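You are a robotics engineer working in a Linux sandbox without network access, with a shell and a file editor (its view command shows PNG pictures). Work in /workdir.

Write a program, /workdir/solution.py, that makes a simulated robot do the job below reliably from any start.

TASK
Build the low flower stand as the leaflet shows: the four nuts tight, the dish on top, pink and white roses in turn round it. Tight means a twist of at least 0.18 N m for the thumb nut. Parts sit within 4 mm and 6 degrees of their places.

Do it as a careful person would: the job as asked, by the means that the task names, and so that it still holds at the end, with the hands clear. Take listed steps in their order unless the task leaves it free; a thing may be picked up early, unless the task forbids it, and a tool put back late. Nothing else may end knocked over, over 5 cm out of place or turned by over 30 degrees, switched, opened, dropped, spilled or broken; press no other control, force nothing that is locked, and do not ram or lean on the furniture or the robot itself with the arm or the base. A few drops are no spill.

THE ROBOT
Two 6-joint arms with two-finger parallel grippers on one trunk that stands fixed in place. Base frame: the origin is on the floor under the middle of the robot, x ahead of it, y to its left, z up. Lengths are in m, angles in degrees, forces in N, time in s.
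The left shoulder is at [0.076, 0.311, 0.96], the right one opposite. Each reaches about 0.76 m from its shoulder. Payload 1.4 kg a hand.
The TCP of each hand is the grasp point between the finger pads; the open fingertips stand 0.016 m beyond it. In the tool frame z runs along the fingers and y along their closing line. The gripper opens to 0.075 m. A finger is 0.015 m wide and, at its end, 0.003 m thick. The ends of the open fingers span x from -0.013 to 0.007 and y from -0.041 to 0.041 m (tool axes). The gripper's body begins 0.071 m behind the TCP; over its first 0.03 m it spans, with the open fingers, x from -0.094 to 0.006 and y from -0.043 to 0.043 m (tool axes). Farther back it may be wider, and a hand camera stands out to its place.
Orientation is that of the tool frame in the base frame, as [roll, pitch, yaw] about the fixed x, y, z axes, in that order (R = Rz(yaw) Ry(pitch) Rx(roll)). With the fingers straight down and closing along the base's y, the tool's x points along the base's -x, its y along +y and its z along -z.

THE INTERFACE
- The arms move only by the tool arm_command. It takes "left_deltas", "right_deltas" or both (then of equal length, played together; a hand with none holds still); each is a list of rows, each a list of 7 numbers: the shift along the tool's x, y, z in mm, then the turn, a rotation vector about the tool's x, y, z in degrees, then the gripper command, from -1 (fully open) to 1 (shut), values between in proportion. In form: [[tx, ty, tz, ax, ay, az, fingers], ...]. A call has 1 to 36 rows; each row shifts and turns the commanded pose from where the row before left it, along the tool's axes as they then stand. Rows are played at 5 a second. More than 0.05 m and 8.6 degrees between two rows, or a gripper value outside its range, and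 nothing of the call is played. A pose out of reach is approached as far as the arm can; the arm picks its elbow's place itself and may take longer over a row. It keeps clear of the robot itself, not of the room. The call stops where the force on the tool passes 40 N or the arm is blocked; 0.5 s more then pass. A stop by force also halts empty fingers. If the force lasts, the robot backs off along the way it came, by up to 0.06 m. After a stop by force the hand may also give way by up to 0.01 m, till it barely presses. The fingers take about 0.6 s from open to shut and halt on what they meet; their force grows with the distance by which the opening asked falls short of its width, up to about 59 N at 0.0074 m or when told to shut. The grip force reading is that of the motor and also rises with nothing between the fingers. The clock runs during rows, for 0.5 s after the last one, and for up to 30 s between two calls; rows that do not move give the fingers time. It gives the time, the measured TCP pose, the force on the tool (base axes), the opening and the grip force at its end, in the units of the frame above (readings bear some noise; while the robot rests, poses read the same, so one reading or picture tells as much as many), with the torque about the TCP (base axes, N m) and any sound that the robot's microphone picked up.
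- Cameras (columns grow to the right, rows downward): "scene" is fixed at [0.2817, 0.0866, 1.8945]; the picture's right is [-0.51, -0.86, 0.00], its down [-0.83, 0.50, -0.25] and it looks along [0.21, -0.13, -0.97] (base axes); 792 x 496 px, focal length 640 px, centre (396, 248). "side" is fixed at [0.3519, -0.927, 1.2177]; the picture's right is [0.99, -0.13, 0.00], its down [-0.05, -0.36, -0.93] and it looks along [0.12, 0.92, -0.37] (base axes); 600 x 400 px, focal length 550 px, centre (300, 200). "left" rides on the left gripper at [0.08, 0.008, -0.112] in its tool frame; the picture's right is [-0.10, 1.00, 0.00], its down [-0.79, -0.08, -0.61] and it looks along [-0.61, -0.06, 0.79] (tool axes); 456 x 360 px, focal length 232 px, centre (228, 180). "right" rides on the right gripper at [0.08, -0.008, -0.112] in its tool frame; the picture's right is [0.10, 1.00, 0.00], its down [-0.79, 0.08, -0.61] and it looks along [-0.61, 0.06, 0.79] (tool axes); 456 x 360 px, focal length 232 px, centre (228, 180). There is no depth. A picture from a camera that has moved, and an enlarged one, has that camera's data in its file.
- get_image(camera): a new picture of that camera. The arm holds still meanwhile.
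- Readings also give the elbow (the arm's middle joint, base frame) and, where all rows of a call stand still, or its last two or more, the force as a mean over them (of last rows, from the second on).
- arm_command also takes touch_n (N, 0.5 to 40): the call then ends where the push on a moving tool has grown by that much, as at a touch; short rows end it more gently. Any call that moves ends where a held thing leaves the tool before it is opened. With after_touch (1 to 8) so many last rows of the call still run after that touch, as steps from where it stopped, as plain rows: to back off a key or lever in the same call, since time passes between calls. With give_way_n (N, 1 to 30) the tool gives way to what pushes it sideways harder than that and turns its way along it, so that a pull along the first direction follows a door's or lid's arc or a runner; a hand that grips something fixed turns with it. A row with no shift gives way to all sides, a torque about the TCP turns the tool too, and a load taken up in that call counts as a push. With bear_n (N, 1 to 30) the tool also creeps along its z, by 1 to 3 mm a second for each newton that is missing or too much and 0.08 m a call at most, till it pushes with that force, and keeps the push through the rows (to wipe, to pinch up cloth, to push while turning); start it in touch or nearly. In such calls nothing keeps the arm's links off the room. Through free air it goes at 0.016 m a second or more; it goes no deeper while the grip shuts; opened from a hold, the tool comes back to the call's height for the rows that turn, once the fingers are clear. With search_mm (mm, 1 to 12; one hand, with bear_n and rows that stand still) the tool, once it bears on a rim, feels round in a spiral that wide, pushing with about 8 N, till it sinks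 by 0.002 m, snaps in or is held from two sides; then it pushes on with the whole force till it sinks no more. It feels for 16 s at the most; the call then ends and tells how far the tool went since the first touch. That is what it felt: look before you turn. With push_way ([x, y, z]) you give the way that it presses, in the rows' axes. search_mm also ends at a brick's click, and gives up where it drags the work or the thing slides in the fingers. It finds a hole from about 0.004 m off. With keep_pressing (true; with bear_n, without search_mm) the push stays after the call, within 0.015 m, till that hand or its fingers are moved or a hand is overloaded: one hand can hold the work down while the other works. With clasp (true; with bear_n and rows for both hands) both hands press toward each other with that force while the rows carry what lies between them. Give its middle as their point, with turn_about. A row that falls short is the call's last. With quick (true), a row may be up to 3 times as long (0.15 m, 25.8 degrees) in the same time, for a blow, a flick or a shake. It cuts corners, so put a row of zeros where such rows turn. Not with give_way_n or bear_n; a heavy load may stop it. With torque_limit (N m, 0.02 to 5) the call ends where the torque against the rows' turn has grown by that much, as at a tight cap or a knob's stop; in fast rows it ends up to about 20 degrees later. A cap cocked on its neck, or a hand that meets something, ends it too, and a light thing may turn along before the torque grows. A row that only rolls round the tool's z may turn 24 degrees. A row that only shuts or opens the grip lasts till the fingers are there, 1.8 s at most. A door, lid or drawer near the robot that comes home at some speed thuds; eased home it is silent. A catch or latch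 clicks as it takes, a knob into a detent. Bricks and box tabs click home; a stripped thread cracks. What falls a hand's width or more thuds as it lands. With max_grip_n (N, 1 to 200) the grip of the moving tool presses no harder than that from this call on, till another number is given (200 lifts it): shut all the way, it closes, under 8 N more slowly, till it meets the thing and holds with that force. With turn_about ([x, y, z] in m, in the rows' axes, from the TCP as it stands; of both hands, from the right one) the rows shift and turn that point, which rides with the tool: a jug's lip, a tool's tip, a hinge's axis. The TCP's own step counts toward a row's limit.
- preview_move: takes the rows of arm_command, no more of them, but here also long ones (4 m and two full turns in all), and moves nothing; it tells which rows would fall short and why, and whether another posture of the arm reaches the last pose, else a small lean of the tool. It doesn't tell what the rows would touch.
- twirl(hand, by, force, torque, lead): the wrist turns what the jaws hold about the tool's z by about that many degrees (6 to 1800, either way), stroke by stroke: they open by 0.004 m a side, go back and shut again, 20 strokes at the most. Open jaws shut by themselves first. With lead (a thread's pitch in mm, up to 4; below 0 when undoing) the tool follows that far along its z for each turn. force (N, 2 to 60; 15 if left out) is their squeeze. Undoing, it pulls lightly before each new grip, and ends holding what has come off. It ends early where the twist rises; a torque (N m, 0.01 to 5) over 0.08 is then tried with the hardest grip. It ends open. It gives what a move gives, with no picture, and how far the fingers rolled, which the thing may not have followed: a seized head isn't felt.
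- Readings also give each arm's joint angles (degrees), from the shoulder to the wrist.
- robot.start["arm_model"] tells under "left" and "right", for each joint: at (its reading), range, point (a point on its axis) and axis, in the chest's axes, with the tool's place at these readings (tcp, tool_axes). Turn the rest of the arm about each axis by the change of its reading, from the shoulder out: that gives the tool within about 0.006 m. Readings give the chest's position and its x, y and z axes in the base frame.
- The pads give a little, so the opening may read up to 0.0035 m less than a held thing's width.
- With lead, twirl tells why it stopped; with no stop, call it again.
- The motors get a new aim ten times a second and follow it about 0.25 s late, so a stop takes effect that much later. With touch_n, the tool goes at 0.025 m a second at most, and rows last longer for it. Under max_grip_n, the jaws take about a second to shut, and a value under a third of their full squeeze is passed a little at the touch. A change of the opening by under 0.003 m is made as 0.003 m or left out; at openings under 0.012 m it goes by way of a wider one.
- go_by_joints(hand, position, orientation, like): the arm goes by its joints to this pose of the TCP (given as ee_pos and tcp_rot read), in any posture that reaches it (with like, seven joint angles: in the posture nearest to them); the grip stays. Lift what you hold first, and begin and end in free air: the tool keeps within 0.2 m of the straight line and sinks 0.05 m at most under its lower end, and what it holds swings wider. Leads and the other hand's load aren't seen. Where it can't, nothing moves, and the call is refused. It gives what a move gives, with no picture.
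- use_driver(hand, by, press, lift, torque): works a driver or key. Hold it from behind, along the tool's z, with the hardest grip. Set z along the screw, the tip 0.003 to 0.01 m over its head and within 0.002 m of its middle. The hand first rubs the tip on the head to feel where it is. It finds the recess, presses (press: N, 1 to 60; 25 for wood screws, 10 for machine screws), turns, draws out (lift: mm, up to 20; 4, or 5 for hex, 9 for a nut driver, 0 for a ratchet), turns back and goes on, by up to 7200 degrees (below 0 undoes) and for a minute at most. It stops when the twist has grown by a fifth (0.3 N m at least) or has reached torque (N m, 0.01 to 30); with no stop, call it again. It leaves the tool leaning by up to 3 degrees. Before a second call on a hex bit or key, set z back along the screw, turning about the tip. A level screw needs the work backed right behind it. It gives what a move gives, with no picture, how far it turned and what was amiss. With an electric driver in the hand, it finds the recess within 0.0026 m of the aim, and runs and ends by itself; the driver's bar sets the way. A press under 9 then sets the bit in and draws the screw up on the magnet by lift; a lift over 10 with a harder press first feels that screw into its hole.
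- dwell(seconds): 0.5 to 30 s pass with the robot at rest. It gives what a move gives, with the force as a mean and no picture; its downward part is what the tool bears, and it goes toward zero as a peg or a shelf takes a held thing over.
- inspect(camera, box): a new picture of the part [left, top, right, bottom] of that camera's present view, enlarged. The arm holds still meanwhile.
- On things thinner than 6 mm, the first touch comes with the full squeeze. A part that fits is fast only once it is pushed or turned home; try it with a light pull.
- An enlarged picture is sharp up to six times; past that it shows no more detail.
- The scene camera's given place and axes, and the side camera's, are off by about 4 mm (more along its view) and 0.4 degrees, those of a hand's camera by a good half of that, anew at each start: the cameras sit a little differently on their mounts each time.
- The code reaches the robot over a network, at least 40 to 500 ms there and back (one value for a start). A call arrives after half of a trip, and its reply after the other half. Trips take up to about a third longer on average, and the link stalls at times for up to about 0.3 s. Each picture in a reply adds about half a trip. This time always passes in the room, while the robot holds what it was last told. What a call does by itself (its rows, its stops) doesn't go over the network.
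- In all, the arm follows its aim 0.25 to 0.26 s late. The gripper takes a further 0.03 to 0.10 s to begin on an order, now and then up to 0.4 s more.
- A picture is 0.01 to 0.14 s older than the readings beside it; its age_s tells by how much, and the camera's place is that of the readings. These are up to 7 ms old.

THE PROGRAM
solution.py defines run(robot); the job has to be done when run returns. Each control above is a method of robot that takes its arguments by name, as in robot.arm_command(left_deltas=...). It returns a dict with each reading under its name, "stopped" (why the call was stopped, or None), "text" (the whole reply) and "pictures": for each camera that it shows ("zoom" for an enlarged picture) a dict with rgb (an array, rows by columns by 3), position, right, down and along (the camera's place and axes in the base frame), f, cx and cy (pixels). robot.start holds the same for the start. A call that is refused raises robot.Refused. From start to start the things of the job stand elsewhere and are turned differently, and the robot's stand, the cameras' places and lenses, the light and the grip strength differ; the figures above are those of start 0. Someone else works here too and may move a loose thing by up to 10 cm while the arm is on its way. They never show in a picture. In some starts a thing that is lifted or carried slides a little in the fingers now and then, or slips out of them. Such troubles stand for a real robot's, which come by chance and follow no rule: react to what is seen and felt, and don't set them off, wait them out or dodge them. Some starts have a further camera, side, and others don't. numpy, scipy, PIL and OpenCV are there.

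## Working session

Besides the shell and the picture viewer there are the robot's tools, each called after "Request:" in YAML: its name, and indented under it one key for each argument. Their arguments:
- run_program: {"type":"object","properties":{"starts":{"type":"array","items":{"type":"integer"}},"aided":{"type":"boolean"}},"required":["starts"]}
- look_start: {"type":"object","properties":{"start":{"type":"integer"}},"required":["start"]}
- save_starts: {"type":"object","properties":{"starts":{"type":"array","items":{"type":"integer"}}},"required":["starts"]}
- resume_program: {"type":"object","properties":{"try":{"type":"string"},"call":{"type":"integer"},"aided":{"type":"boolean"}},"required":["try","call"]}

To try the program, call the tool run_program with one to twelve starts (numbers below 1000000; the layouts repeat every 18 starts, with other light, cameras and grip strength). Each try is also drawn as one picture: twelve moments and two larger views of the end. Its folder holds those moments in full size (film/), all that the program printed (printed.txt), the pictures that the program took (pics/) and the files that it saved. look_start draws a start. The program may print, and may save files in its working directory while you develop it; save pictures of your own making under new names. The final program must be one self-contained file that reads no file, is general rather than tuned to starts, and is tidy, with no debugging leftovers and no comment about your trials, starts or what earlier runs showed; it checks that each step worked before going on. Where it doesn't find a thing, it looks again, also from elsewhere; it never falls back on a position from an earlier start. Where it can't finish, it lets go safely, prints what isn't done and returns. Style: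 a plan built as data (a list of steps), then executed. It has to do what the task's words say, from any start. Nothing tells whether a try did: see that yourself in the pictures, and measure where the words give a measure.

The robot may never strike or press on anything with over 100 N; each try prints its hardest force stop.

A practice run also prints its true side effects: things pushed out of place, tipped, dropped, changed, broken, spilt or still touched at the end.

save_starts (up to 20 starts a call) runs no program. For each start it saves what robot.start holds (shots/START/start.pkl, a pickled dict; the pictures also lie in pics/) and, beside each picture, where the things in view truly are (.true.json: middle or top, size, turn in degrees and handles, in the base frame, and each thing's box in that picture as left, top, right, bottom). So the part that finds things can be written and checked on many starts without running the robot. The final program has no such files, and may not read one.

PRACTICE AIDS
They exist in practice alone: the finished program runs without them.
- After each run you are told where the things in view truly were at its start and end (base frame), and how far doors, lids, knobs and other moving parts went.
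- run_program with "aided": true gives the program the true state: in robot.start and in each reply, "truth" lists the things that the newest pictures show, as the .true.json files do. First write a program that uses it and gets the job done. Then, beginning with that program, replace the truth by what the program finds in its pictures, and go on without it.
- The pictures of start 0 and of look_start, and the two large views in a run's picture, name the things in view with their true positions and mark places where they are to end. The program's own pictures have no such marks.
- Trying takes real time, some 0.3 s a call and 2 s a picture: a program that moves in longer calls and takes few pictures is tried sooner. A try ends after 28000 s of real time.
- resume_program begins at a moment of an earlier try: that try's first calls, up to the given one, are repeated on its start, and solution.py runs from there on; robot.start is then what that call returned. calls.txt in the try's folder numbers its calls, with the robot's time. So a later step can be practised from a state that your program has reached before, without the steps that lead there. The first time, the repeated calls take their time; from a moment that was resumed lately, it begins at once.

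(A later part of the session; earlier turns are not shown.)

```bash
cd /workdir; sed -n 255,385p dev/work.py
```

```text
    def hover(self, arm, T, points, within):
        """Bring the held part to T, in free air, by what both hands' cameras show."""
        part = arm.held
        if not self.fits(arm, T):
            raise Trouble(f"the {part.name} lies badly in the fingers")
        arm.glide(T @ inv(part.seat), 0.005)
        for _ in range(5):
            arm.settle(T @ inv(part.seat), within, 3, part.seat)
            self.sight(arm, points)
            miss = twist_to(part.T, T)
            LOG('hover', miss / U, arm.trim / DEG)
            if norm(miss[:2]) < 1.3 * within and abs(miss[2]) < 3.5 * MM and norm(miss[3:]) < 1.3 * DEG:
                return
        if norm(miss[:2]) > 3 * within or abs(miss[2]) > 7 * MM:
            raise Trouble(f"the {part.name} does not come to rest over its place")

    def press(self, arm, steps):
        """Go through (part pose, force) steps, pushing at the held part's foot."""
        seat = arm.held.seat
        if arm.bear([(T @ inv(seat), force) for T, force in steps], seat[:3, 3]):
            raise Trouble(f"the {arm.held.name} met something")

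    def sink(self, arm, goal, force):
        """Let the held part down to its goal, press it home, and ease off."""
        part = arm.held
        heights = np.linspace(part.p[2] - goal[2, 3], 0, int(abs(part.p[2] - goal[2, 3]) / (3 * MM)) + 2)
        self.press(arm, [(shifted(goal, UP * z), -1.0 * UP) for z in heights] + [(goal, -force * s * UP) for s in (0.6, 1, 1, 1, 1)])
        LOG('sunk', twist_to(goal, part.T) / U)
        arm.load = 0.0
        self.press(arm, [(shifted(goal, UP * (part.p[2] - goal[2, 3])), -force * s * UP) for s in (0.6, 0.3, 0.1, 0.1, 0.1)])

    def dips(self, arm, mouth):
        """Whether the held part goes past this pose under the lightest of pushes."""
        self.press(arm, [(shifted(mouth, -UP * depth * MM), np.zeros(3)) for depth in (-2, 0, 1, 2, 3, 4, 5, 6, 7, 8, 9, 9, 9)])
        LOG('dipped', twist_to(mouth, arm.held.T) / U)
        return arm.held.p[2] < mouth[2, 3] - 4 * MM

    def sits(self, part, goal, leniency=1.0):
        miss = twist_to(goal, part.T) / leniency
        LOG('sits', part.name, miss * leniency / U)
        return norm(miss[:2]) < 2.5 * MM and -3.5 * MM < miss[2] < 1.8 * MM and norm(miss[3:5]) < 2.5 * DEG

    def raise_to(self, arm, T, points):
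        """After a miss, lift the held part straight up to the height of T."""
        arm.load = GRIPS[arm.held.name].weight
        for _ in range(2):
            arm.glide(shifted(arm.hand.T, UP * max(T[2, 3] - arm.held.p[2], 0)), 0.005)
            self.check_hold(arm, points)
            if arm.held.p[2] > T[2, 3] - 5 * MM:
                break

    def lower(self, arm, goal, height, points, force):
        """Let the held part down from that height onto its goal. A part that a miss would upset is tried lightly first."""
        part, mouth = arm.held, shifted(goal, UP * height)
        for aside in [np.zeros(3)] * 2 + [1.1 * MM * heading(angle * DEG) for angle in (0, 120, 240)]:
            self.hover(arm, shifted(mouth, aside + UP * 4 * MM), points, 1.0 * MM)
            if part.name != "rose" or self.dips(arm, shifted(mouth, aside)):
                self.sink(arm, goal, force)
                if self.sight(arm, points) and self.sits(part, goal):
                    return
            self.raise_to(arm, shifted(mouth, UP * 0.009), points)
        raise Trouble(f"the {part.name} does not go onto its place")

    def let_go(self, arm, holder):
        width = GRIPS[arm.held.name].width
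        arm.release(holder)
        arm.open_to((width + 10) * MM)
        arm.glide(backed(arm.hand.T, 0.05))

    def withdraw(self):
        """Take both hands clear of the things, and the empty ones out of the way."""
        room = self.room
        for arm in sorted(room.arms, key=lambda arm: room.clearance(arm, [arm.q], arm.opening)[0]):
            arm.trim, arm.load = np.zeros(6), GRIPS[arm.held.name].weight if arm.held else 0.0
            arm.get_in_step(anyway=True)
            if not arm.held and arm.opening > WIDE * (1 - arm.fingers) / 2 + 1.5 * MM:
                arm.open_to(arm.opening + 10 * MM)
            if room.clearance(arm, [arm.q], arm.opening)[0] < 5 * MM:
                arm.glide(shifted(arm.hand.T, UP * GRIPS[arm.held.name].lift * MM) if arm.held else backed(arm.hand.T, 0.04))
            room.park(arm)


# ---------------------------------------------------------------- the steps of the leaflet

class Builder(Handling):
    """Each step leaves alone what is done already, so that it can be tried again."""

    sockets = ()

    @property
    def base(self):
        return self.room.named("base")[0]

    def loose(self, name, tint=None):
        """The parts of a kind that are not yet in the stand."""
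        return [part for part in self.room.named(name) if self.base not in part.lineage() and part.tint == tint]

    def fitted(self, name, place):
        """The part of that kind that the stand has at this place, or None."""
        return next((part for part in self.room.family(self.base) if part.name == name and norm(part.p - place[:3, 3]) < 0.015), None)

    def on_base(self, offset):
        return self.base.T @ upright(offset)

    def leave(self, arm, holder, goal, points):
        """Let go of the part, and see that it stays at its goal."""
        room, part = self.room, arm.held
        self.let_go(arm, holder)
        part.T = goal
        seen, found = tally(room.look([arm, room.other(arm)], points, {part: doubt(1.0, 1.0)}), body=part)
        LOG('left', part.name, found, seen)
        if found < 0.3 * seen or not self.sits(part, goal, 1.5):
            part.ride(None)
            raise Trouble(f"the {part.name} has not stayed in its place")
        part.T = spun(goal, wrap(yaw_of(part.T) - yaw_of(goal)) / DEG * (part.name == "dish"))

    def take_stock(self):
        """Find the things, and how the hands and their cameras truly lie."""
        room = self.room
        for arm in room.arms:
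            room.park(arm)
            room.find_fingers(arm)
        room.survey()
        for arm in room.arms:
            room.calibrate(arm)
        self.sockets = sorted(SOCKETS, key=lambda socket: -norm(apply(self.base.T, socket)[:2]))

    def fit_post(self, number):
        """Set a post's lowest corner into the socket, push it into the socket's corner, and stand it up there."""
        place = self.on_base(self.sockets[number] + UP * SOCKET_FLOOR)
```

```bash
cd /workdir; cat dev/room.py
```

```text
# ---------------------------------------------------------------- what stands where

ON_TABLE = doubt(5, 4, 0.01, 0.01)
DICE = np.random.default_rng(0)
CONTENTS = {"post rack": ("post", POST_SLOTS), "rose rack": ("rose", ROSE_SLOTS)}


class Room:
    """The things on the table, as the cameras show them."""

    def __init__(self, robot):
        self.robot, self.things, self.tabletop, self.earlier = robot, [], None, None
        self.arms = [Arm(robot, "left"), Arm(robot, "right")]
        self.scene = Body("scene", None, camera_pose(robot.start["pictures"]["scene"]))
        self.lenses = {camera: View(robot.start["pictures"][camera.name], camera)
                       for camera in [self.scene] + [arm.camera for arm in self.arms]}

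    def named(self, name):
        return [thing for thing in self.things if thing.name == name]

    def marks(self):
        """The things whose edges are known well enough to measure by."""
        return [thing for thing in self.things if thing.name != "leaflet" and not thing.lost]

    def other(self, arm):
        return self.arms[arm is self.arms[0]]

    def view(self, camera, points=None, border=12):
        """A new picture, enlarged to these points if there are any."""
        screens = [arm.hand for arm in self.arms] + [arm.links for arm in self.arms if arm.camera is not camera]
        if points is None:
            return View(self.robot.get_image(camera=camera.name)["pictures"][camera.name], camera, screens)
        lens = self.lenses[camera]
        pixels = np.clip(lens.project(np.array(points)), 0, lens.size)
        half = lens.size / 2 * np.clip(((np.ptp(pixels, axis=0) + 2 * border) / lens.size).max(), 1 / 6, 1)
        middle = np.clip((pixels.min(0) + pixels.max(0)) / 2, half, lens.size - half)
        box = np.round(np.concatenate([middle - half, middle + half])).astype(int).tolist()
        return View(self.robot.inspect(camera=camera.name, box=box)["pictures"]["zoom"], camera, screens)

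    def close_up(self, camera, things, border=12):
        return self.view(camera, np.vstack([apply(thing.T, thing.shape.surface) for thing in things]), border)

    def family(self, thing):
        return [body for body in self.things if thing in body.lineage()]

    def add(self, name):
        thing = Body(name, SHAPES[name], upright((0, 0, 0)))
        part, slots = CONTENTS.get(name, (None, []))
        self.things += [thing] + [Body(part, SHAPES[part], upright(slot), thing) for slot in slots]
        return thing

    def outlined(self, thing):
        """A thing and what rides on it, but for the roses, whose petals have no set outline."""
        return [body for body in self.family(thing) if body is thing or body.name != "rose"]

    def find(self, thing, view, where=True):
        """Look for a thing that stands on the table. Returns whether it was found."""
        family, first, results = self.family(thing), thing.T, []
        for score, thing.T in spot(view, thing.name, [body for body in self.things if body not in family], where):
            turns = (0,) if thing.name == "nut" else range(-20, 25, 5) if thing.name == "dish" else (-3, 0, 3)
            seen, found = seek(view, thing, ON_TABLE, self.outlined(thing), self.things, view.pixels(10 * MM, thing.p),
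                               [spun(thing.T, turn) for turn in turns], 2)
            results.append((score + found / (seen + 1) * (0.3 if thing.name == "nut" else 1), thing.T))
        score, T = max(results, key=lambda result: result[0], default=(0, None))
        LOG('find', thing.name, np.round([r[0] for r in results], 2))
        thing.lost = score < (0.85 if thing.name == "nut" else 1.15)
        thing.T = first if thing.lost else T
        return not thing.lost

    def survey(self):
        """Find everything on the table, and the scene camera's height over the table with it."""
        view, given, self.things = self.view(self.scene), self.scene.p, []
        for name in ["dish", "base", "plate", "rose rack", "post rack"] + 4 * ["nut"]:
            self.find(self.add(name), view)
        loose = [thing for thing in self.things if not thing.holder]
        if sum(thing.lost for thing in loose) > 5:
            raise Trouble("the kit is not to be seen")
        middle = np.mean([thing.p for thing in loose if thing.name != "nut" and not thing.lost], axis=0)
        if not self.find(self.add("leaflet"), view, (norm(GRID) > norm(middle[:2])) & (norm(GRID - middle[:2]) < 0.5)):
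            self.things.pop()
        for thing in [thing for thing in loose if thing.lost]:
            if not any(self.find(thing, other) for other in self.look_round(middle, [(55, 0.45), (40, 0.45)])):
                raise Trouble(f"the {thing.name} is not to be seen")
        self.park_both()
        views = [self.close_up(self.scene, self.family(thing)) for thing in loose if thing.name != "nut"]
        views.append(self.close_up(self.scene, self.named("nut")))
        free = {self.scene: doubt(4, 0.4, height=20), **{thing: ON_TABLE for thing in loose}}
        counts = fit(views, [thing for thing in self.marks() if thing.name != "rose"], self.things, free, (6, 4, 3, 2, 1.5, 1.2))
        LOG('survey', [(t.name, tally(counts, body=t)) for t in loose], (self.scene.p - given) / MM)
        SHOW('survey', views, self.things)
        for arm in self.arms:
            arm.errors[11] += (self.scene.p - given)[2] / 2
        self.sort_roses()
        self.map_table(view)
        self.earlier = view.smooth

    def map_table(self, view):
        """List points on the tabletop, each with its distance from the edge: what shows dark or lies among the things."""
        points = np.dstack([GRID, np.full(GRID.shape[:2], TABLE)])
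        dark, cells = tints(view.colours(view.project(points)))["dark"][::4, ::4] > 0.5, points[::4, ::4].reshape(-1, 3)
        rim = ConvexHull(np.vstack([apply(thing.T, thing.shape.surface)[:, :2] for thing in self.marks()])).equations
        among = ((cells[:, :2] @ rim[:, :2].T + rim[:, 2]).max(1) < 0).reshape(dark.shape)
        dark &= (view.shows(cells, [TRUNK]) & (norm(cells[:, :2]) > 0.32)).reshape(dark.shape)
        areas = cv2.connectedComponents((dark | among).astype(np.uint8), connectivity=4)[1]
        depths = math.dist(*cells[:2]) * cv2.distanceTransform((areas == areas[among][0]).astype(np.uint8), cv2.DIST_L2, 5)
        self.tabletop = cells.reshape(*dark.shape, 3), depths

    def sort_roses(self):
        """The four reddest roses are the pink ones."""
        roses = self.named("rose")
        view, crown = self.close_up(self.scene, roses), np.pad(circle(9, 12), ((0, 0), (0, 1)), constant_values=54) * MM
        colours = np.array([np.median(view.colours(view.project(apply(rose.T, crown))), axis=0) for rose in roses])
        redness = (colours[:, 0] - colours[:, 1]) / colours.sum(1)
        LOG('redness', redness * 100)
        for rose, value in zip(roses, redness):
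            rose.tint = "pink" if value > np.median(redness) else "white"

    def overview(self):
        self.park_both()
        return self.view(self.scene)

    def review(self):
        """Find anew the things that are no longer where they were."""
        view, complete = self.overview(), True
        for thing in [thing for thing in self.things if not (thing.holder or thing.name == "leaflet" or self.still_there(view, thing))]:
            complete &= (self.search if thing.name in RESTS else self.find_again)(self.overview(), thing)
            if thing.lost:
                raise Trouble(f"a {thing.name} is nowhere to be seen")
        if complete:
            self.earlier = view.smooth

    def still_there(self, view, thing):
        """Whether a thing shows where it was, in this picture or a closer one, or too little of that place shows."""
        if thing.lost:
            return False
        seat, family = thing.seat, self.outlined(thing)
        seen, found = tally(fit([view], family, self.things, {thing: doubt(1.5, 0.4, 0.01, 0.01)}, (1.5, 1.2)))
        thing.seat = seat
        if seen >= 30 and found > 0.7 * seen:
            return True
        closer = self.close_up(self.scene, family)
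        seen, found = seek(closer, thing, doubt(5, 1, 0.01, 0.01), family, self.things, closer.pixels(7 * MM, thing.p))
        shows = found > (0.5 if thing.name in RESTS else 0.6) * seen
        if thing.name != "nut" or found < 0.6 * seen: LOG('  closer', thing.name, found, seen, twist_to(seat, thing.seat) / U)
        if seen < 30 or not shows:
            thing.seat = seat
        return seen < 30 or shows

    def find_again(self, view, thing):
        """Look for the base or a rack, with what it holds, near where it was."""
        before, family = thing.T, self.outlined(thing)
        guesses = [min((spun(T, turn) for turn in range(0, 360, LOOKS[thing.name][2])), key=lambda T: norm(twist_to(before, T)))
                   for _, T in spot(view, thing.name, [], norm(GRID - thing.p[:2]) < 0.16)]
        seek(view, thing, doubt(50, 15, 0.01, 0.01), family, self.things, view.pixels(0.11, thing.p),
             guesses + [spun(before, turn) for turn in range(-30, 31, 3)], 4)
        seen, found = tally(fit([self.close_up(self.scene, family)], family, self.things, {thing: ON_TABLE}, (6, 4, 3, 2, 1.5, 1.2)))
        LOG('FIND AGAIN', thing.name, twist_to(before, thing.T) / U, found, seen)
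        if found < max(40, 0.55 * seen):
            thing.T = before
        return thing.T is not before

    def search(self, view, part):
        """Look for a loose part on the open table, then where the scene has changed, then by its colour from both hands."""
        base, known = self.named("base")[0], [thing for thing in self.things if thing is not part and not thing.lost]

        def leads():
            yield view, 100 * (1 - tints(view.smooth)["dark"]), known
            yield view, norm(view.smooth - self.earlier), [thing for thing in known if thing.name in ("nut", "post")]
            for other in self.look_round(base.p, [(25, 0.33), (50, 0.4)]) if part.lost else ():
                tinted = 100 * ramp(np.ptp(other.smooth, axis=2) / (other.smooth.mean(2) + 10), 0.3, 0.6)
                yield other, tinted, [thing for thing in known if thing is not base]

        before = best = (0.52, part.T)
        for lead in leads():
            best, part.T = max(best, self.search_in(*lead, part), key=lambda match: match[0]), before[1]
            if best[0] > 0.62:
                break
        part.T, part.lost = best[1], part.lost and best is before
        return best is not before

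    def search_in(self, view, oddness, cover, part):
        """The best match for a part at the oddest places of the tabletop that these things don't cover."""
        grid = np.stack(np.meshgrid(*(np.arange(2, n, 4) for n in view.size)), -1)
        ground, (cells, depths) = view.on_level(grid, TABLE + 1 * MM).reshape(-1, 3), self.tabletop
        open_ground = (KDTree(cells[depths > 0.015]).query(ground)[0] < 0.012) & view.shows(ground, cover, -1)
        nearness = open_ground / (1 + (norm(ground[:, :2] - part.p[:2]) / 0.35) ** 2)
        oddness = np.float32(np.minimum(oddness, 100) * cv2.resize(nearness.reshape(grid.shape[:2]), oddness.shape[::-1]))
        size = view.pixels(part.shape.size, np.append(part.p[:2], TABLE))
        oddness = cv2.GaussianBlur(oddness, (0, 0), size / 2.5) - 0.7 * cv2.GaussianBlur(oddness, (0, 0), size)
        results, least = [(0, None)], max(oddness.max() / 3, 3)
        while len(results) < 7 and oddness.max() > least and max(share for share, _ in results) < 0.75:
            pixel = cv2.minMaxLoc(oddness)[3]
            LOG('  peak', pixel, round(oddness.max(), 1))
            cv2.circle(oddness, pixel, int(1.3 * size), 0, -1)
            results.append(self.identify(view, pixel, part))
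        share, T = max(results, key=lambda result: result[0])
        LOG('SEARCH', part.name, view.camera.name, np.round([r[0] for r in results], 2), None if T is None else (T[:3, 3].round(3), round(lean_of(T) / DEG)))
        return share, T

    def identify(self, view, pixel, part):
        """How well the part, in any way that it rests, matches what shows at that pixel; and its pose there."""
        others, shape = [thing for thing in self.things if thing is not part and not thing.lost], part.shape
        ray = np.linspace(view.camera.p, view.on_level(pixel, TABLE), 800)
        blocked = np.min([thing.shape.clearance(apply(inv(thing.T), ray), 0.01) for thing in others], axis=0) < 0
        floor = ray[np.argmax(blocked), 2] if blocked.any() else TABLE
        middle = view.on_level(pixel, floor + np.ptp(shape.surface[:, 2]) / 2 * (shape.size < 0.09))
        closer = self.view(view.camera, middle + 1.9 * shape.size * FACETS)
        spins = range(0, {"plate": 90, "dish": 45}.get(part.name, 1), 6)
        results = [(0.0, None)]
        for level, lean in itertools.product({floor, TABLE} if shape.size > 0.05 else [floor], RESTS[part.name]):
            for bearing in range(0, 360 if lean % 180 else 1, 30):
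                guesses = [shape.rested(rot(UP * (bearing + turn) * DEG) @ rot((0, lean * DEG, 0)) @ rot(UP * spin * DEG),
                                        np.append(middle[:2], level)) for turn in ((0, -10, 10) if lean else (0,)) for spin in spins]
                part.T = guesses[0]
                unsure = doubt(30, 8, 0.1 * shape.size / MM, 6) if lean else doubt(30, 8, 0.01, 0.01)
                seen, found = seek(closer, part, unsure, [part], self.things, closer.pixels(0.7 * shape.size, middle), guesses, 1 if lean else 3)
                points = apply(part.T, shape.surface)
                if found > 15 and min(thing.shape.clearance(apply(inv(thing.T), points), 0.01).min() for thing in others) > -5 * MM:
                    results.append((found / (seen + 4) - 0.04 * (lean > 0), part.T))
        LOG('  identify', pixel, round(floor - TABLE, 3), [(round(r[0], 2), round(lean_of(r[1]) / DEG)) for r in sorted(results[1:], key=lambda r: -r[0])[:5]])
        if results[1:]: part.T = max(results, key=lambda r: r[0])[1]; SHOW('identify', [closer], [part], self.things)
        return max(results, key=lambda result: result[0])

    def free_places(self, part):
        """Poses on the table with room round them for the part, the handiest for both arms first."""
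        cells, depths = (values[::3, ::3] for values in self.tabletop)
        needed = max(part.shape.size + 0.005, 0.05)
        spots = cells[depths > needed] + 0.01 * UP
        for thing in self.things:
            if thing is not part:
                spots = spots[thing.shape.clearance(apply(inv(thing.T), spots), needed) > needed]
        spots = sorted(spots, key=lambda p: sum(max(norm(p - arm.chain.origin), 0.5) ** 2 for arm in self.arms))
        return [upright((x, y, TABLE)) for x, y, _ in spots]

    def slide_of(self, arm):
        """How far a held post has slid down: the other hand follows its colour to its end. Infinite if none shows."""
        post, helper, seat, depths = arm.held, self.other(arm), arm.held.seat, np.arange(-10, 70, 0.5) * MM
< truncated lines 240-265 >
... / (seen + 5)

        best = (share() + 0.12, seat)
        shares = [best[0] - 0.12]
        for view in views if best[0] < 0.8 else ():
            part.seat = seat
            seek(view, part, unsure, [part], self.things, view.pixels(14 * MM, part.p), guesses, 4)
            shares.append(share())
            best = max(best, (shares[-1], part.seat), key=lambda match: match[0])
        part.seat = best[1]
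        LOG('SWUNG' if part.seat is not seat else '  hold', part.name, np.round(shares, 2), twist_to(grasp @ seat, part.T) / U)
        return part.seat is not seat

    def lock(self, arm, view):
        """Move the hand till the things lie on their edges in its camera's picture. Returns whether the picture is of use."""
        targets = [thing for thing in self.marks() if not any(a.hand in thing.lineage() for a in self.arms)]
        first, best = arm.hand.T, (0, 0, arm.hand.T, arm.hand_doubt())
        for covariance in (arm.hand_doubt(), 2 * arm.hand_doubt() + doubt(6, 1.2)):
            arm.hand.T, unsure = first, math.sqrt(np.trace(covariance[3:, 3:]))
            guesses = [first] + [nudged(first, twist) for twist in
                                 DICE.multivariate_normal(np.zeros(6), covariance, 80 if unsure > 1.2 * DEG else 0)]
            seen, found = seek(view, arm.hand, covariance, targets, self.things, view.f * (0.02 + 2 * unsure), guesses, 5)
            LOG('lock', arm.side, seen, found, twist_to(first, arm.hand.T) / U)
            if found > 1.2 * best[1] + 10:
                best = (seen, found, arm.hand.T, covariance)
            if found > 0.65 * seen:
                break
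        seen, found, arm.hand.T, covariance = best
        if found < max(25, 0.45 * seen):
            arm.hand.T = first
            return bool(arm.held) and seen < 40
        arm.doubt[12:, 12:] += covariance - arm.hand_doubt()
        # The other things are known less well than the stand, so it has the last word where it shows.
        base, overall = self.named("base")[0], arm.hand.T
        seen, found = seek(view, arm.hand, covariance, self.outlined(base), self.things, view.pixels(5 * MM, base.p))
        LOG('  stand', seen, found, twist_to(overall, arm.hand.T) / U)
        if found < max(60, 0.6 * seen):
            arm.hand.T = overall
        return True

    def look(self, arms, points=None, free=None):
        """Fit the hands and the free things to pictures of these points. Returns the edge counts."""
        views, free = {arm: self.view(arm.camera, points) for arm in arms}, free or {}
        first = {**{arm.hand: arm.hand.seat for arm in arms}, **{thing: thing.seat for thing in free}}
        views = {arm: view for arm, view in views.items() if self.lock(arm, view)}
        if not views:
            return {}
        for thing, covariance in free.items():
            for view in views.values():
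                reach = view.pixels(2 * MM + 2 * math.sqrt(covariance[0, 0]), thing.p)
                seek(view, thing, covariance, self.family(thing), self.things, reach)
            if any(thing is arm.held for arm in arms) and self.find_swung(views.values(), thing, covariance):
                first[thing] = thing.seat
        others = {thing: thing.seat for thing in self.marks() if not thing.holder and thing.name != "base" and thing not in free}
        unsure = {**{arm.hand: arm.hand_doubt() for arm in views}, **dict.fromkeys(others, doubt(1.5, 0.4, 0.01, 0.01)), **free}
        counts = fit(views.values(), self.marks(), self.things, unsure, (4, 3, 2, 1.5, 1.2, 1), {**first, **others})
        LOG('look', [(t.name, [tally(counts, v, t) for v in views.values()], twist_to(t.T @ inv(t.seat) @ first[t], t.T) / U) for t in free])
        SHOW('look', views.values(), self.marks(), self.things)
        for thing, seat in others.items():
            thing.seat = seat
        for arm in views:
            arm.learn()
        return counts

    def viewpoints(self, arm, middle, rises, distances):
        """Hand poses within reach from which the arm's camera shows that point beside the fingers."""
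        for bearing, rise, far, turn in itertools.product(range(-180, 180, 15), rises, distances, (0, -25, 25)):
            T = hand((bearing + turn) * DEG, (70 - rise) * DEG, np.zeros(3))
            eye = middle + far * (math.sin(rise * DEG) * UP - math.cos(rise * DEG) * heading(bearing * DEG))
            T = shifted(T, eye - (T @ arm.camera.seat)[:3, 3])
            if arm.chain.leeway(arm.chain.angles(T)) > 8 * DEG:
                yield T

    def share_in_sight(self, arm, T, points):
        """The share of these points that the arm's camera would show with its hand at T."""
        view, other = copy.copy(self.lenses[arm.camera]), self.other(arm)
        view.camera, view.screens = Body("", None, T @ arm.camera.seat), [other.hand, other.links, Body("", arm.hand.shape, T)]
        return view.shows(points + 0.015 * unit(view.camera.p - points), self.things, 25).mean()

    def go_to_first(self, arm, poses, gap=0.045):
        """Take the hand to the first of these poses that is free and has a clear way."""
        for T in poses:
            q = arm.solve(T)
            if self.clearance(arm, [q], arm.opening, beyond=gap + 0.005)[0] > gap and self.route(arm, q):
                self.travel(arm, T)
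                return True
        return False

    def glance(self, arm, middle, rise, far):
        """Look with a hand at the things round that point, from so far off and up. Returns the edge counts."""
        points = np.array([apply(thing.T, thing.shape.bounds[0]) for thing in self.marks() if not thing.holder]
                          + [middle + 1.3 * socket + UP * SOCKET_TOP for socket in 2 * SOCKETS])
        poses = sorted(self.viewpoints(arm, middle, [rise], [far]),
                       key=lambda T: 0.3 * norm(arm.chain.angles(T)[4:]) - self.share_in_sight(arm, T, points))
        if self.go_to_first(arm, poses, min(0.03 + 2 * math.sqrt(np.trace(arm.hand_doubt()[:3, :3])), 0.06)):
            return tally(self.look([arm]))
        self.park(self.other(arm))
        return 0, 0

    def look_round(self, middle, stances):
        """Pictures of the things round that point from each hand, at each (rise, distance)."""
        for (rise, far), arm in itertools.product(stances, self.arms):
            self.park(self.other(arm))
            if self.glance(arm, middle, rise, far)[1]:
                yield self.view(arm.camera)

    def calibrate(self, arm):
        """Learn where the hand truly is from looks at the base, till two of them have matched well."""
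        good = 0
        for rise, far in ((55, 0.42), (38, 0.38), (50, 0.36), (30, 0.42), (62, 0.36), (42, 0.46)):
            seen, found = self.glance(arm, self.named("base")[0].p, rise, far)
            good += found > max(150, 0.62 * seen)
            if good == 2:
                return
        raise Trouble(f"the {arm.side} hand's camera does not find the things")

    def find_fingers(self, arm):
        """Find how the camera sits on the hand from the outline of the open fingers."""
        fingers = Body("fingers", arm.hand.shape, arm.hand.T)
        view = self.view(arm.camera, apply(arm.hand.T, [(0, y, z) for y in (-0.05, 0.05) for z in (-0.03, 0.02)]))
        view.screens, first = [], arm.camera.seat
        guesses = [arm.camera.T @ upright(UP * step * MM) for step in (0, -3, 3, -6, 6)]
        seen, found = seek(view, arm.camera, doubt(2.5, 0.15), [fingers], [], 0.06 * view.f, guesses, 3)
        LOG('fingers', arm.side, seen, found, twist_to(first, arm.camera.seat) / U)
        SHOW('fingers', [view], [fingers], [])
        if found < 0.5 * seen:
            arm.camera.seat = first
        return found >= 0.5 * seen

    def clearance(self, arm, qs, opening, ignore=(), load=True, beyond=0.03, slack=False):
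        """For each joint pose, how far the arm and its load keep from the table, the things and the other arm."""
        local = gripper_shape(round(opening / MM)).surface
        if load and arm.held:
            surface = arm.held.shape.surface
            local = np.vstack([local, apply(arm.held.seat, np.vstack([surface, surface[surface[:, 2] < arm.slide] - arm.slide * UP]))])
        balls = [[rows[3:] for rows in arm.balls(q)] for q in qs]
        points = np.vstack([np.vstack([apply(arm.pose_at(q), local), middles]) for q, (middles, _) in zip(qs, balls)])
        radii = np.tile(np.concatenate([np.zeros(len(local)), balls[0][1]]), len(qs))
        if slack:
            radii[np.tile(np.pad(local[:, 2] > -0.012, (0, len(balls[0][1]))), len(qs))] = -8 * MM
        gap = points[:, 2] - TABLE - radii
        other = self.other(arm)
        for body in self.things + other.bodies + [TRUNK]:
            if body not in ignore and arm.hand not in body.lineage():
                middle, radius = body.shape.bounds
                near = np.flatnonzero(norm(points - apply(body.T, middle)) < radius + radii + beyond)
                if len(near):
                    found = body.shape.clearance(apply(inv(body.T), points[near]), radii[near] + beyond) - radii[near]
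                    gap[near] = np.minimum(gap[near], found - (0.01 if body in other.bodies else 0))
        return np.minimum(gap.reshape(len(qs), -1).min(1), beyond)

    def route(self, arm, goal):
        """Joint poses from the present one to the goal that keep clear of everything, or None."""
        def leg(a, b):
            return list(np.linspace(a, b, int(np.abs(b - a).max() / (3.5 * DEG)) + 2))

        def clear_part(path):
            tips = np.array([arm.chain.tool(q)[:2, 3] for q in path])
            needed = np.min([gap - 3 * MM + 0.2 * norm(tips - tip) for gap, tip in ends], 0).clip(max=0.022)
            return path[:np.argmin(np.append(self.clearance(arm, path, arm.opening) >= needed, False))]

        def clear(path):
            return len(clear_part(path)) == len(path)

        def drawn(q, height, back):
            T = arm.pose_at(q)
            step = UP * height - T[:3, 2] * back
            way = [arm.solve(shifted(T, s * step)) for s in np.linspace(0, 1, int(norm(step) / 0.02) + 2)]
            return clear_part([q] + list(itertools.takewhile(lambda step: arm.chain.leeway(step) > 3 * DEG, way[1:])))

        def shortened(path):
            for end in range(len(path) - 1, 3, -3):
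                if clear(leg(path[0], path[end])):
                    return leg(path[0], path[end])[:-1] + shortened(path[end:])
            return path[:3] + shortened(path[3:]) if path[3:] else path

        def low_ways():
            """Ways on which a load stays near the table till it has to rise."""
            for share, rise, over in itertools.product((0.85, 0.7, 0.55, 0.4), (0.01, 0.04), (0.01, 0.04)):
                T, up = arm.pose_at(arm.q + share * (goal - arm.q)), drawn(arm.q, rise, 0)
                shaft = [arm.solve(shifted(T, UP * (z - T[2, 3]))) for z in np.linspace(low + rise, high + over, 10)]
                if min(arm.chain.leeway(q) for q in shaft) > 3 * DEG:
                    yield up + leg(up[-1], shaft[0]) + shaft + leg(shaft[-1], goal)

        ends = [(self.clearance(arm, [q], arm.opening)[0], arm.chain.tool(q)[:2, 3]) for q in (arm.q, goal)]
        if ends[1][0] < 0:
            return None
        low, high, trees = min(arm.hand.p[2], arm.pose_at(goal)[2, 3]), arm.pose_at(goal)[2, 3], ([], [])
        for path in filter(clear, low_ways()) if arm.held and high > low + 0.1 else ():
            LOG('route low', arm.side, np.array([arm.chain.tool(q)[:3, 3] for q in path[::len(path) // 6]]).round(2).tolist())
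            return path
        for rise, back in itertools.product((0, 0.04, 0.08, 0.12, 0.17, 0.23, 0.3), (0, 0.04)):
            for tree, q in zip(trees, (arm.q, goal)):
                tree.append(drawn(q, max(low + rise - arm.pose_at(q)[2, 3], 0.02 * (rise > 0)), back))
            up, down = trees[0][-1], trees[1][-1]
            if clear(leg(up[-1], down[-1])):
                LOG('route', arm.side, rise, back, np.array([e[0] for e in ends]) / MM)
                return up + leg(up[-1], down[-1]) + down[::-1]
        for attempt in range(600):
            aim = arm.q + DICE.random() * (goal - arm.q) + DICE.normal([0, -0.25, 0, 0, 0, 0], [0.3, 0.4, 0.4, 0.4, 0.3, 0.2])
            if arm.chain.leeway(aim) > 4 * DEG:
                for tree in trees[::(-1) ** attempt]:
                    branch = min(tree, key=lambda branch: norm((branch[-1] - aim) * [3, 3, 2, 1, 1, 0.5]))
                    tree.append(branch + clear_part(leg(branch[-1], aim)))
                    aim = tree[-1][-1]
                if np.allclose(trees[0][-1][-1], trees[1][-1][-1]):
                    LOG('route by search', arm.side, attempt)
                    return shortened(trees[0][-1] + trees[1][-1][::-1])
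        return None

    def travel(self, arm, T):
        """Take the hand to T by a clear way, for which the other arm makes room if need be."""
        if arm.chain.leeway(arm.solve(T)) < 0:
            raise Trouble(f"the {arm.side} arm does not reach there")
        other = self.other(arm)
        for _ in range(4):
            arm.get_in_step(anyway=True)
            path = self.route(arm, arm.solve(T))
            if path is None and not other.held and not self.parked(other):
                self.park(other)
            elif path is None:
                break
            elif not arm.follow(path) and norm(arm.hand.p - T[:3, 3]) < 0.02:
                return
        raise Trouble(f"the {arm.side} arm finds no clear way")

    def parked(self, arm):
        return norm(twist_to(arm.hand.T, arm.rest)) < 0.1

    def park(self, arm):
        """Take an empty hand out of the way and out of the scene camera's view of the table."""
        if not (arm.held or self.parked(arm)):
            self.travel(arm, arm.rest)

    def park_both(self):
        for arm in self.arms:
            self.park(arm)

    def watch(self, arm, points):
        """Set the other arm where its camera shows the points from across the line of the arm's own."""
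        helper, middle = self.other(arm), np.mean(points, axis=0)
        own = unit(middle - arm.camera.p)
        points = np.vstack([points, arm.held.p + np.outer(np.linspace(-0.01, 0.02, 12), UP)])

        def merit(T):
            sight = middle - apply(T, helper.camera.seat[:3, 3])
            return 2 * self.share_in_sight(helper, T, points) + 1 - abs(own @ unit(sight)) - 1.2 * norm(sight)

        now = merit(helper.hand.T) if self.clearance(helper, [helper.q], helper.opening)[0] > 0.02 else -9
        options = sorted(((merit(T), T) for T in self.viewpoints(helper, middle, (12, 22, 32), (0.24, 0.32, 0.42))),
                         key=lambda option: -option[0])
        LOG('watch', round(now, 2), round(options[0][0], 2))
        self.go_to_first(helper, [T for value, T in options if value > now + 0.2])
```

```bash
cd /workdir; cat dev/arm.py dev/parts.py dev/find.py
```

```text
# ---------------------------------------------------------------- an arm

STIFFNESS = np.array([75.0, 75.0, 75.0, 10.0, 10.0, 10.0])
FRICTION = np.array([0.25, 0.8, 0.6, 0.65, 0.35, 0.45]) * DEG
SHIVER = FRICTION * [1, 1, -1, 1, -1, 1]
LINK_WEIGHTS = [14.0, 10.0, 4.5, 4.0, 6.0]
WIDE = 75 * MM
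WANDER = doubt(1.0, 0.15)


class Trouble(Exception):
    """A step did not work."""


class Arm:
    """Moves one arm, and learns from pictures how far its hand lies from where the motors put it."""

    def __init__(self, robot, side):
        self.robot, self.side, self.sign = robot, side, 1 if side == "left" else -1
        self.chain = Chain(robot.start["arm_model"][side], np.array(robot.start["chest position"]))
        # joint offsets, sag of three joints for each N m, shift of the shoulder, wander of the hand
        self.errors = np.zeros(18)
        self.doubt = block_diag(np.diag(np.array([0.7, 1, 1, 2.5, 2, 2.5, 0.08, 0.15, 0.4]) * DEG) ** 2,
                                np.eye(3) * (7 * MM) ** 2, WANDER)
        self.hand = Body(side + " hand", None, np.eye(4), margin=1 * MM)
        self.links = Body(side + " arm", None, np.eye(4), margin=8 * MM)
        self.bodies = [self.hand, self.links]
        self.held, self.load, self.slide, self.empty = None, 0.0, 0.0, 0.0
        self.trim, self.q, self.fingers, self.reply = np.zeros(6), None, -1.0, None
        self.note(robot.start)
        mount = inv(self.reading) @ camera_pose(robot.start["pictures"][side])
        self.camera = Body(side, None, self.hand.T @ mount, self.hand)
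        self.rest = hand(self.sign * 50 * DEG, 70 * DEG, (0.27, self.sign * 0.54, 1.1))
        self.aim, self.in_step, self.rows = self.q, False, []
        self.draw_links()

    def note(self, reply):
        """Take in the readings of a reply."""
        self.reading = pose(Rotation.from_euler("xyz", reply[self.side + "_tcp_rot"], degrees=True).as_matrix(),
                            reply[self.side + "_ee_pos"])
        q = self.chain.angles(self.reading)
        keep = np.ones(18)
        keep[12:] = 0.97 * math.exp(-norm(q - self.q) / 0.3) if self.q is not None else 0
        self.errors *= keep
        self.doubt *= np.outer(keep, keep)
        self.doubt[12:, 12:] += (1 - keep[-1] ** 2) * WANDER
        self.q, self.opening = q, reply[self.side + "_opening"]
        self.wrench = np.concatenate([reply[self.side + "_contact_force"], reply[self.side + "_ft_torque"]])
        self.hand.shape, self.hand.T = gripper_shape(round(self.opening / MM)), self.pose_at(q)

    def balls(self, q):
        """Middles and radii of balls that cover the links and the camera, in the base frame."""
        (_, shoulder, elbow, pitch, wrist, _, tcp), axes, R = self.chain.frames(q + self.errors[:6])
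        eye, strut = self.camera.seat[:3, 3] - 12 * MM * self.camera.seat[:3, 2], np.array([-0.02, 0, -0.121])
        rows = [(shoulder + s * (elbow - shoulder), 0.05) for s in (0.2, 0.4, 0.6, 0.8, 1)]
        rows += [(elbow + s * (pitch - elbow), 0.05) for s in (0.2, 0.4, 0.6, 0.8, 1)]
        rows += [(wrist, 0.04), (wrist + 0.06 * axes[4], 0.045), (wrist + 0.045 * R[:, 2], 0.04), (tcp + R @ eye, 0.016)]
        rows += [(tcp + R @ (strut + s * (eye - strut)), 0.008) for s in np.linspace(0, 0.85, 7)]
        return np.array([p for p, _ in rows]) + self.errors[9:12], np.array([r for _, r in rows])

    def draw_links(self):
        self.links.shape = Shape()
        for middle, radius in zip(*self.balls(self.q)):
            self.links.shape.ball(middle, radius)

    def burden(self, q):
        """The torques that gravity puts on the shoulder, elbow and wrist."""
        points, axes, _ = self.chain.frames(q)
        middles = np.vstack([(points[1:4] + points[2:5]) / 2, points[4], (points[5] + points[6]) / 2, points[6]])
        weights = np.array(LINK_WEIGHTS + [self.load])
        return np.array([weights[j - 1:] @ (middles[j - 1:] - points[j]) @ np.cross(axes[j], UP) for j in (1, 2, 3)])

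    def pose_at(self, q):
        """Where the hand truly is when the motors read q."""
        q = q + self.errors[:6] + np.pad(self.errors[6:9] * self.burden(q), (1, 2))
        return nudged(shifted(self.chain.tool(q), self.errors[9:12]), self.errors[12:])

    def solve(self, T):
        """The readings at which the hand truly is at T."""
        q = self.chain.angles(nudged(shifted(T, -self.errors[9:12]), -self.errors[12:])) - self.errors[:6]
        return q - np.pad(self.errors[6:9] * self.burden(q), (1, 2))

    def sway(self):
        """How the hand's pose changes with the errors."""
        J = self.chain.jacobian(self.q + self.errors[:6])
        return np.hstack([J, J[:, 1:4] * self.burden(self.q), np.eye(6)[:, :3], np.eye(6)])

    def hand_doubt(self):
        return self.sway() @ self.doubt @ self.sway().T

    def learn(self):
        """Take over the pose and the doubt that a fit has given the hand."""
        before = self.hand_doubt()
        gain = self.doubt @ self.sway().T @ np.linalg.inv(before)
        self.errors += gain @ twist_to(self.pose_at(self.q), self.hand.T)
        self.doubt -= gain @ (before - self.hand.doubt) @ gain.T
        self.doubt[12:, 12:] += doubt(0.3, 0.06)
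        self.hand.T = self.pose_at(self.q)
        self.draw_links()

    def offset(self, q, force=(0, 0, 0)):
        """How far past q the motors must aim to bear the load and to push with that force."""
        return self.trim + self.chain.jacobian(q)[:3].T @ (self.load * UP + force) / STIFFNESS

    def bear(self, steps, point, dither=1.0, **options):
        """Go through (hand pose, force) steps, pushing at a point of the tool frame and shivering against the friction."""
        aims = []
        for i, (T, force) in enumerate(steps):
            q = self.solve(T)
            J = self.chain.jacobian(q, apply(self.chain.tool(q), point))
            aims.append(q + self.offset(q) + 1.1 * J[:3].T @ force / STIFFNESS + (-1) ** i * dither * SHIVER)
        return self.play(aims, **options)

    def play(self, aims, later=False, **options):
        """Send the motors through these aims, now or with the next ones. Returns why they were stopped, if they were."""
        here = self.chain.tool(self.aim)
        for aim in np.clip(aims, *(self.chain.limits + [1 * DEG, -1 * DEG]).T):
            steps = twist_to(here, self.chain.tool(aim))
            n = int(max(norm(steps[:3]) / 0.046, norm(steps[3:]) / (8.1 * DEG)) / (3 if options.get("quick") else 1)) + 1
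            for k in range(1, n + 1):
                there = self.chain.tool(self.aim + (aim - self.aim) * k / n)
                step, here = inv(here) @ there, there
                self.rows.append([*(step[:3, 3] / MM).round(6).tolist(), *(rotvec(step[:3, :3]) / DEG).round(6).tolist(), self.fingers])
            self.aim = aim
        while self.rows and not later:
            rows, self.rows = self.rows[:36], self.rows[36:]
            self.reply = self.robot.arm_command(**{self.side + "_deltas": rows}, **options)
            self.note(self.reply)
            self.draw_links()
            stop = self.reply["stopped"] or next((key for key in self.reply if "out of reach" in key), None)
            if stop:
                self.aim, self.in_step, self.rows = self.q, False, []
            if self.held and (self.opening < self.empty or "left the tool" in str(stop)):
                part, self.rows = self.held, []
                self.release(None)
                part.lost = True
                raise Trouble(f"the {part.name} has slipped out of the fingers")
            if stop:
                return stop
        return None

    def get_in_step(self, anyway=False):
        """Rows are relative, so the motors' aim is set anew to a known one after a stop, and now and then."""
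        if anyway or not self.in_step:
            aim = self.q + self.offset(self.q)
            T = self.chain.tool(aim)
            with contextlib.suppress(self.robot.Refused):
                self.note(self.robot.go_by_joints(hand=self.side, position=T[:3, 3].tolist(), orientation=Rotation.from_matrix(
                    T[:3, :3]).as_euler("xyz", degrees=True).tolist()))
                self.aim, self.in_step = aim, True

    def follow(self, path, pace=0.03, force=(0, 0, 0), **options):
        """Go along joint poses, easing in and out, at up to pace m a row and ahead of the friction."""
        path = np.array(path)
        tools = [self.chain.tool(q) for q in path]
        steps = np.array([twist_to(a, b) for a, b in zip(tools, tools[1:])])
        lengths = np.cumsum(np.concatenate([[0], np.hypot(norm(steps[:, :3]), 0.25 * norm(steps[:, 3:])) + 1e-9]))
        n = int(1.25 * lengths[-1] / pace) + 2
        s = np.linspace(0, 1, n + 1)
        s = (s - 0.09 * np.sin(2 * math.pi * s)) * lengths[-1]
        qs = np.column_stack([np.interp(s, lengths, path[:, j]) for j in range(6)])
        ahead = FRICTION * np.tanh(np.diff(qs, axis=0) * min(n, 6) / (0.25 * DEG))
        return self.play([q + self.offset(q, force) + lead for q, lead in zip(qs[1:], ahead)], **options)

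    def line(self, start, end):
        steps = twist_to(start, end)
        n = int(norm(steps[:3]) / 0.01 + norm(steps[3:]) / 0.05) + 2
        return [self.solve(nudged(start, s * steps)) for s in np.linspace(0, 1, n)]

    def glide(self, T, pace=0.008, **options):
        return self.follow(self.line(self.hand.T, T), pace, **options)

    def shiver(self, q, force=(0, 0, 0), size=1.6, rows=10):
        """Come to rest at q by a dying shiver, which leaves no joint stuck far from its aim."""
        aim = q + self.offset(q, force)
        return self.play([aim + (-1) ** i * a * SHIVER for i, a in enumerate(np.linspace(size, 0.3, rows))] + [aim])

    def settle(self, T, within=1.0 * MM, tries=4, centre=np.eye(4)):
        """Bring the hand to T in free air."""
        q = self.solve(T)
        for attempt in range(tries):
            miss = twist_to(self.hand.T @ centre, T @ centre)
            LOG('   settle', miss / U)
            if math.hypot(norm(miss[:2]), 0.3 * miss[2]) < within and norm(miss[3:]) < 0.7 * DEG:
                break
            if attempt and norm(miss[:3]) > 5 * MM:
                self.trim = np.zeros(6)
                self.get_in_step(anyway=True)
            self.shiver(q)
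            self.learn_trim(q)

    def learn_trim(self, q):
        self.trim = np.clip(self.trim + 0.5 * (q - self.q), -2 * FRICTION, 2 * FRICTION)

    def open_to(self, opening, later=False):
        self.get_in_step()
        self.fingers = float(np.clip(1 - 2 * opening / WIDE, -1, 1))
        self.play([self.aim], later)

    def shut(self, force):
        self.fingers = 1.0
        self.play([self.q + self.offset(self.q)] * 3, max_grip_n=force)

    def carry(self, part, grip):
        """Take on a gripped part. The fingers are asked to close no farther than its squeeze needs."""
        part.ride(self.hand)
        asked = self.opening - max(3.5, grip.squeeze / 8) * MM if self.opening > 20 * MM else 0
        self.fingers, self.empty = 1 - 2 * asked / WIDE, max(self.opening - 4 * MM, asked + 0.7 * MM)
        self.held, self.load, self.slide = part, grip.weight, grip.slide * MM

    def release(self, holder):
        self.held.ride(holder)
        self.held, self.load = None, 0.0


# ---------------------------------------------------------------- the kit, in mm

def turned_part(profile, shape=None, outline=True):
    return (shape or Shape()).lathe(np.array(profile) * MM, outline=outline)


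def block(half_x, half_y, height):
    return Shape().box(0, 0, half_x * MM, half_y * MM, 0, height * MM)


TABLE = 0.74
SOCKETS = [np.array([a * 66, b * 66, 0]) * MM for a, b in CORNERS]
HOLES = [58 * MM * heading((22.5 + 45 * k) * DEG) for k in range(8)]
POST_SLOTS = [np.array([x, 0, 8]) * MM for x in (-81, -27, 27, 81)]
ROSE_SLOTS = [np.array([x, y, 8]) * MM for x in (-90, -30, 30, 90) for y in (-30, 30)]
SOCKET_TOP, SOCKET_FLOOR, SHOULDER, STUD_TIP = 40 * MM, 4 * MM, 170 * MM, 184 * MM
PLATE_TOP, BOSS_TOP, FOAM, STEM_DEPTH = 3 * MM, 23 * MM, 58 * MM, 26 * MM
THREAD, PITCH = 6 * MM, 1 * MM
# N m as the motors read it: the 0.18 that is asked for, and a margin for their friction that one reading or two need
TIGHT, FAIRLY_TIGHT = 0.33, 0.25


def base_shape():
    shape = block(82.5, 82.5, 20)
    for x, y, _ in SOCKETS:
        shape.box(x, y, 11 * MM, 11 * MM, 20 * MM, SOCKET_TOP).square(x, y, SOCKET_TOP, 6.15 * MM, 6.15 * MM)
    return shape


def plate_shape():
    shape = turned_part([(18, 3), (18, 18.5), (14.7, 23)], block(80, 80, 3))
    shape.ring(0, 0, PLATE_TOP, 18 * MM).ring(0, 0, BOSS_TOP, 14.7 * MM)
    for x, y, _ in SOCKETS:
        shape.ring(x, y, PLATE_TOP, 3.75 * MM)
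    return shape


def dish_shape():
    shape = Shape()
    for profile in ([(33.8, 0), (33.8, 21)], [(62, 22), (68.7, 28), (79.1, 58)], [(12, 58), (12, 80.7)],
                    [(14.8, 80.7), (17.8, 88.5)]):
        turned_part(profile, shape)
    turned_part([(17.8, 88.5), (20, 95), (10, 104)], shape, outline=False)
    for radius, z in ((33.8, 0), (79.2, 58.7), (75.7, 58.7), (12, 58), (14.8, 80.7)):
        shape.ring(0, 0, z * MM, radius * MM)
    for x, y, _ in HOLES:
        shape.ring(x, y, FOAM, 4 * MM)
    return shape


def rose_shape():
    shape = turned_part([(14.6, 36.6), (16.3, 43)], turned_part([(3.3, 0.5), (3.3, 36.6)]))
    turned_part([(16.3, 43), (19, 49), (10, 57)], shape, outline=False)
    return shape.ring(0, 0, 0, 2.7 * MM).ring(0, 0, 36.6 * MM, 14.6 * MM)


def nut_shape():
    shape = turned_part([(12.4, 0), (12.4, 13.3), (10.9, 16.8), (6.4, 20.6), (2, 22)])
    return shape.ring(0, 0, 0, 12.4 * MM).ring(0, 0, 13.3 * MM, 12.4 * MM)


def post_shape():
    shape = Shape().box(0, 0, 6 * MM, 6 * MM, 1 * MM, SHOULDER)
    shape.square(0, 0, 0, 5 * MM, 5 * MM)
    return turned_part([(2.9, 170), (2.9, 180), (0.8, 184)], shape)


def leaflet_shape():
    shape = Shape()
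    left, right = (np.array([(0, y, 0), (102, y, 280), (204, y, 0)]) * MM for y in (207, -207))
    shape.lines += [(left[0], right[0]), (left[0], left[1]), (right[0], right[1]), (left[1], right[1])]
    return shape.lump(np.vstack([left, right]))


SHAPES = {"base": base_shape(), "plate": plate_shape(), "dish": dish_shape(), "rose": rose_shape(), "nut": nut_shape(),
          "post": post_shape(), "post rack": block(110, 30, 41), "rose rack": block(115.5, 52.7, 28),
          "leaflet": leaflet_shape()}
# The leans (degrees) at which a loose part comes to rest, first the one at which it is set down.
RESTS = {"post": (90, 0), "plate": (0, 10, 20, 32), "nut": (0, 90), "dish": (0, 39), "rose": (66, 0, 180)}

TRUNK = Body("trunk", Shape().box(0, 0, 0.176, 0.44, 0.5, 0.868).box(0.06, 0.305, 0.054, 0.054, 0.86, 1.02)
             .box(0.06, -0.305, 0.054, 0.054, 0.86, 1.02), np.eye(4))


@functools.lru_cache(maxsize=None)
def gripper_shape(opening):
    """The fingers, their carriers and the housing in the tool frame, at an opening in whole mm."""
    shape = Shape()
    for side in (1, -1):
        def corners(*rows):
            return [np.array([x, side * (opening / 2 + y), z]) * MM for x, y, z in rows]
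        tip = corners((6.2, 0, 15), (-5.7, 0, 15), (6.2, 2.9, 15), (-5.7, 2.9, 15))
        knee = corners((-27.5, 0, -14), (5.9, 7.8, -11.4), (6, 0, -14), (-27.5, 5, -14))
        root = corners((5.8, 26, -54.5), (6, 0, -55), (-80, 0, -55), (-80, 22, -55))
        shape.lump(tip + knee).lump(knee + root)
        shape.lines += [(tip[0], tip[1]), (tip[1], knee[0]), (tip[2], knee[1]), (knee[1], root[0]), (tip[0], tip[2])]
    for half, near, far in ((max(opening / 2 + 28, 45), -55, -71), (45, -71, -101)):
        shape.lump(np.array(list(itertools.product((-94, 7), (-half, half), (near, far)))) * MM)
    return shape


# ---------------------------------------------------------------- spotting things by their colours

GRID = np.stack(np.meshgrid(np.arange(0.05, 1.0, 0.003), np.arange(-0.75, 0.8, 0.003), indexing="ij"), -1)


def ramp(x, low, high):
    return np.clip((x - low) / (high - low), 0, 1)


def tints(rgb):
    """How much each place of a view from above looks like each tint."""
    r, g, b = np.moveaxis(rgb, -1, 0)
    bright = np.maximum((r + g + b) / 3, 1)
    ground = cv2.morphologyEx(cv2.GaussianBlur(bright, (0, 0), 2), cv2.MORPH_OPEN, np.ones((61, 61)))
    light, warm = ramp(bright / ground, 1.3, 1.7), ramp((r - b) / bright, 0.16, 0.34)
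    dark = (1 - light) * (1 - warm)
    return {"dark": dark * ramp(ground, 170, 140), "any": 1 - dark, "gold": 0.4 * (1 - dark) + 0.6 * warm,
            "pale": light * (1 - ramp((r - b) / bright, 0.18, 0.3)), "green": ramp((2 * g - r - b) / bright, 0.35, 0.55),
            "bright": ramp(bright / np.percentile(bright, 25), 1.3, 1.7)}


def oblong(half_x, half_y, n):
    """Points round an oblong, n a side."""
    s = np.linspace(-1, 1, n, endpoint=False)
    one = np.ones(n)
    return np.vstack([np.column_stack(side) for side in ((s, one), (one, -s), (-s, -one), (-one, s))]) * [half_x, half_y]


def circle(radius, n):
    return np.array([radius * heading(2 * math.pi * k / n)[:2] for k in range(n)])


def patch(half_x, half_y, rim):
    inside = np.vstack([oblong(half_x - 7, half_y - 7, 7), oblong(0.6 * half_x, 0.3 * half_y, 2)])
    return inside, oblong(half_x + rim, half_y + rim, 6)


# name: tint, level (mm), angle after which it looks the same (degrees), points of that tint, points on the table
LOOKS = {
    "dish": ("green", 58, 0, np.vstack([circle(68, 16), circle(42, 8)]), circle(90, 20)),
    "plate": ("any", 3, 90, *patch(80, 80, 8)),
    "base": ("pale", 20, 90, np.vstack([oblong(74, 40, 3), oblong(40, 74, 3)]), oblong(92, 92, 6)),
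    "rose rack": ("any", 24, 180, *patch(115, 52, 15)),
    "post rack": ("gold", 32, 180, *patch(112, 31, 12)),
    "leaflet": ("bright", 0, 360, np.array([(12, y) for y in range(-190, 191, 38)]),
                np.array([(-12, y) for y in range(-200, 201, 80)] + [(x, y) for x in range(10, 41, 6) for y in (-245, 245)])),
    "nut": ("gold", 12, 0, np.vstack([circle(7, 8), circle(3, 4)]), circle(20, 12)),
}


def spot(view, name, known, where=True):
    """Scores and poses at which a thing may stand on the table, in what the known bodies leave in sight."""
    tint, level, period, inside, outside = LOOKS[name]
    points = np.dstack([GRID, np.full(GRID.shape[:2], TABLE + level * MM)])
    maps = tints(view.colours(view.project(points)))
    coarse = points[::2, ::2]
    seen = view.shows(coarse.reshape(-1, 3), known).reshape(coarse.shape[:2]).astype(np.uint8)
    seen = cv2.erode(cv2.resize(seen, GRID.shape[1::-1], interpolation=cv2.INTER_NEAREST), np.ones((3, 3))) > 0
    layers = [(np.pad(np.where(seen, maps[t], unseen), 90).astype(np.float32), offsets)
              for t, unseen, offsets in ((tint, 0.2, inside), ("dark", 0.7, outside))]
    yaws = np.arange(-period / 2, period / 2 + 0.1, 4) * DEG
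    scores = np.full((len(yaws), *seen.shape), -1, np.float32)
    for score, yaw in zip(scores, yaws):
        for layer, offsets in layers:
            cells = np.round(offsets @ rot(UP * yaw)[:2, :2].T / 3).astype(int) + 90
            score += sum(layer[i:i + len(score), j:j + score.shape[1]] for i, j in cells) / len(cells)
        score[:] = cv2.GaussianBlur(score, (0, 0), 1.0)
    best, found = np.where(where, scores.max(0), -1), []
    while len(found) < 4 and best.max() > max([0.45] + [score - 0.3 for score, _ in found]):
        i, j = np.unravel_index(np.argmax(best), best.shape)
        found.append((float(best[i, j]), upright((*GRID[i, j], TABLE), yaws[np.argmax(scores[:, i, j])])))
        best[norm(GRID - GRID[i, j]) < 0.8 * np.median(norm(outside)) * MM] = -1
    return found
```

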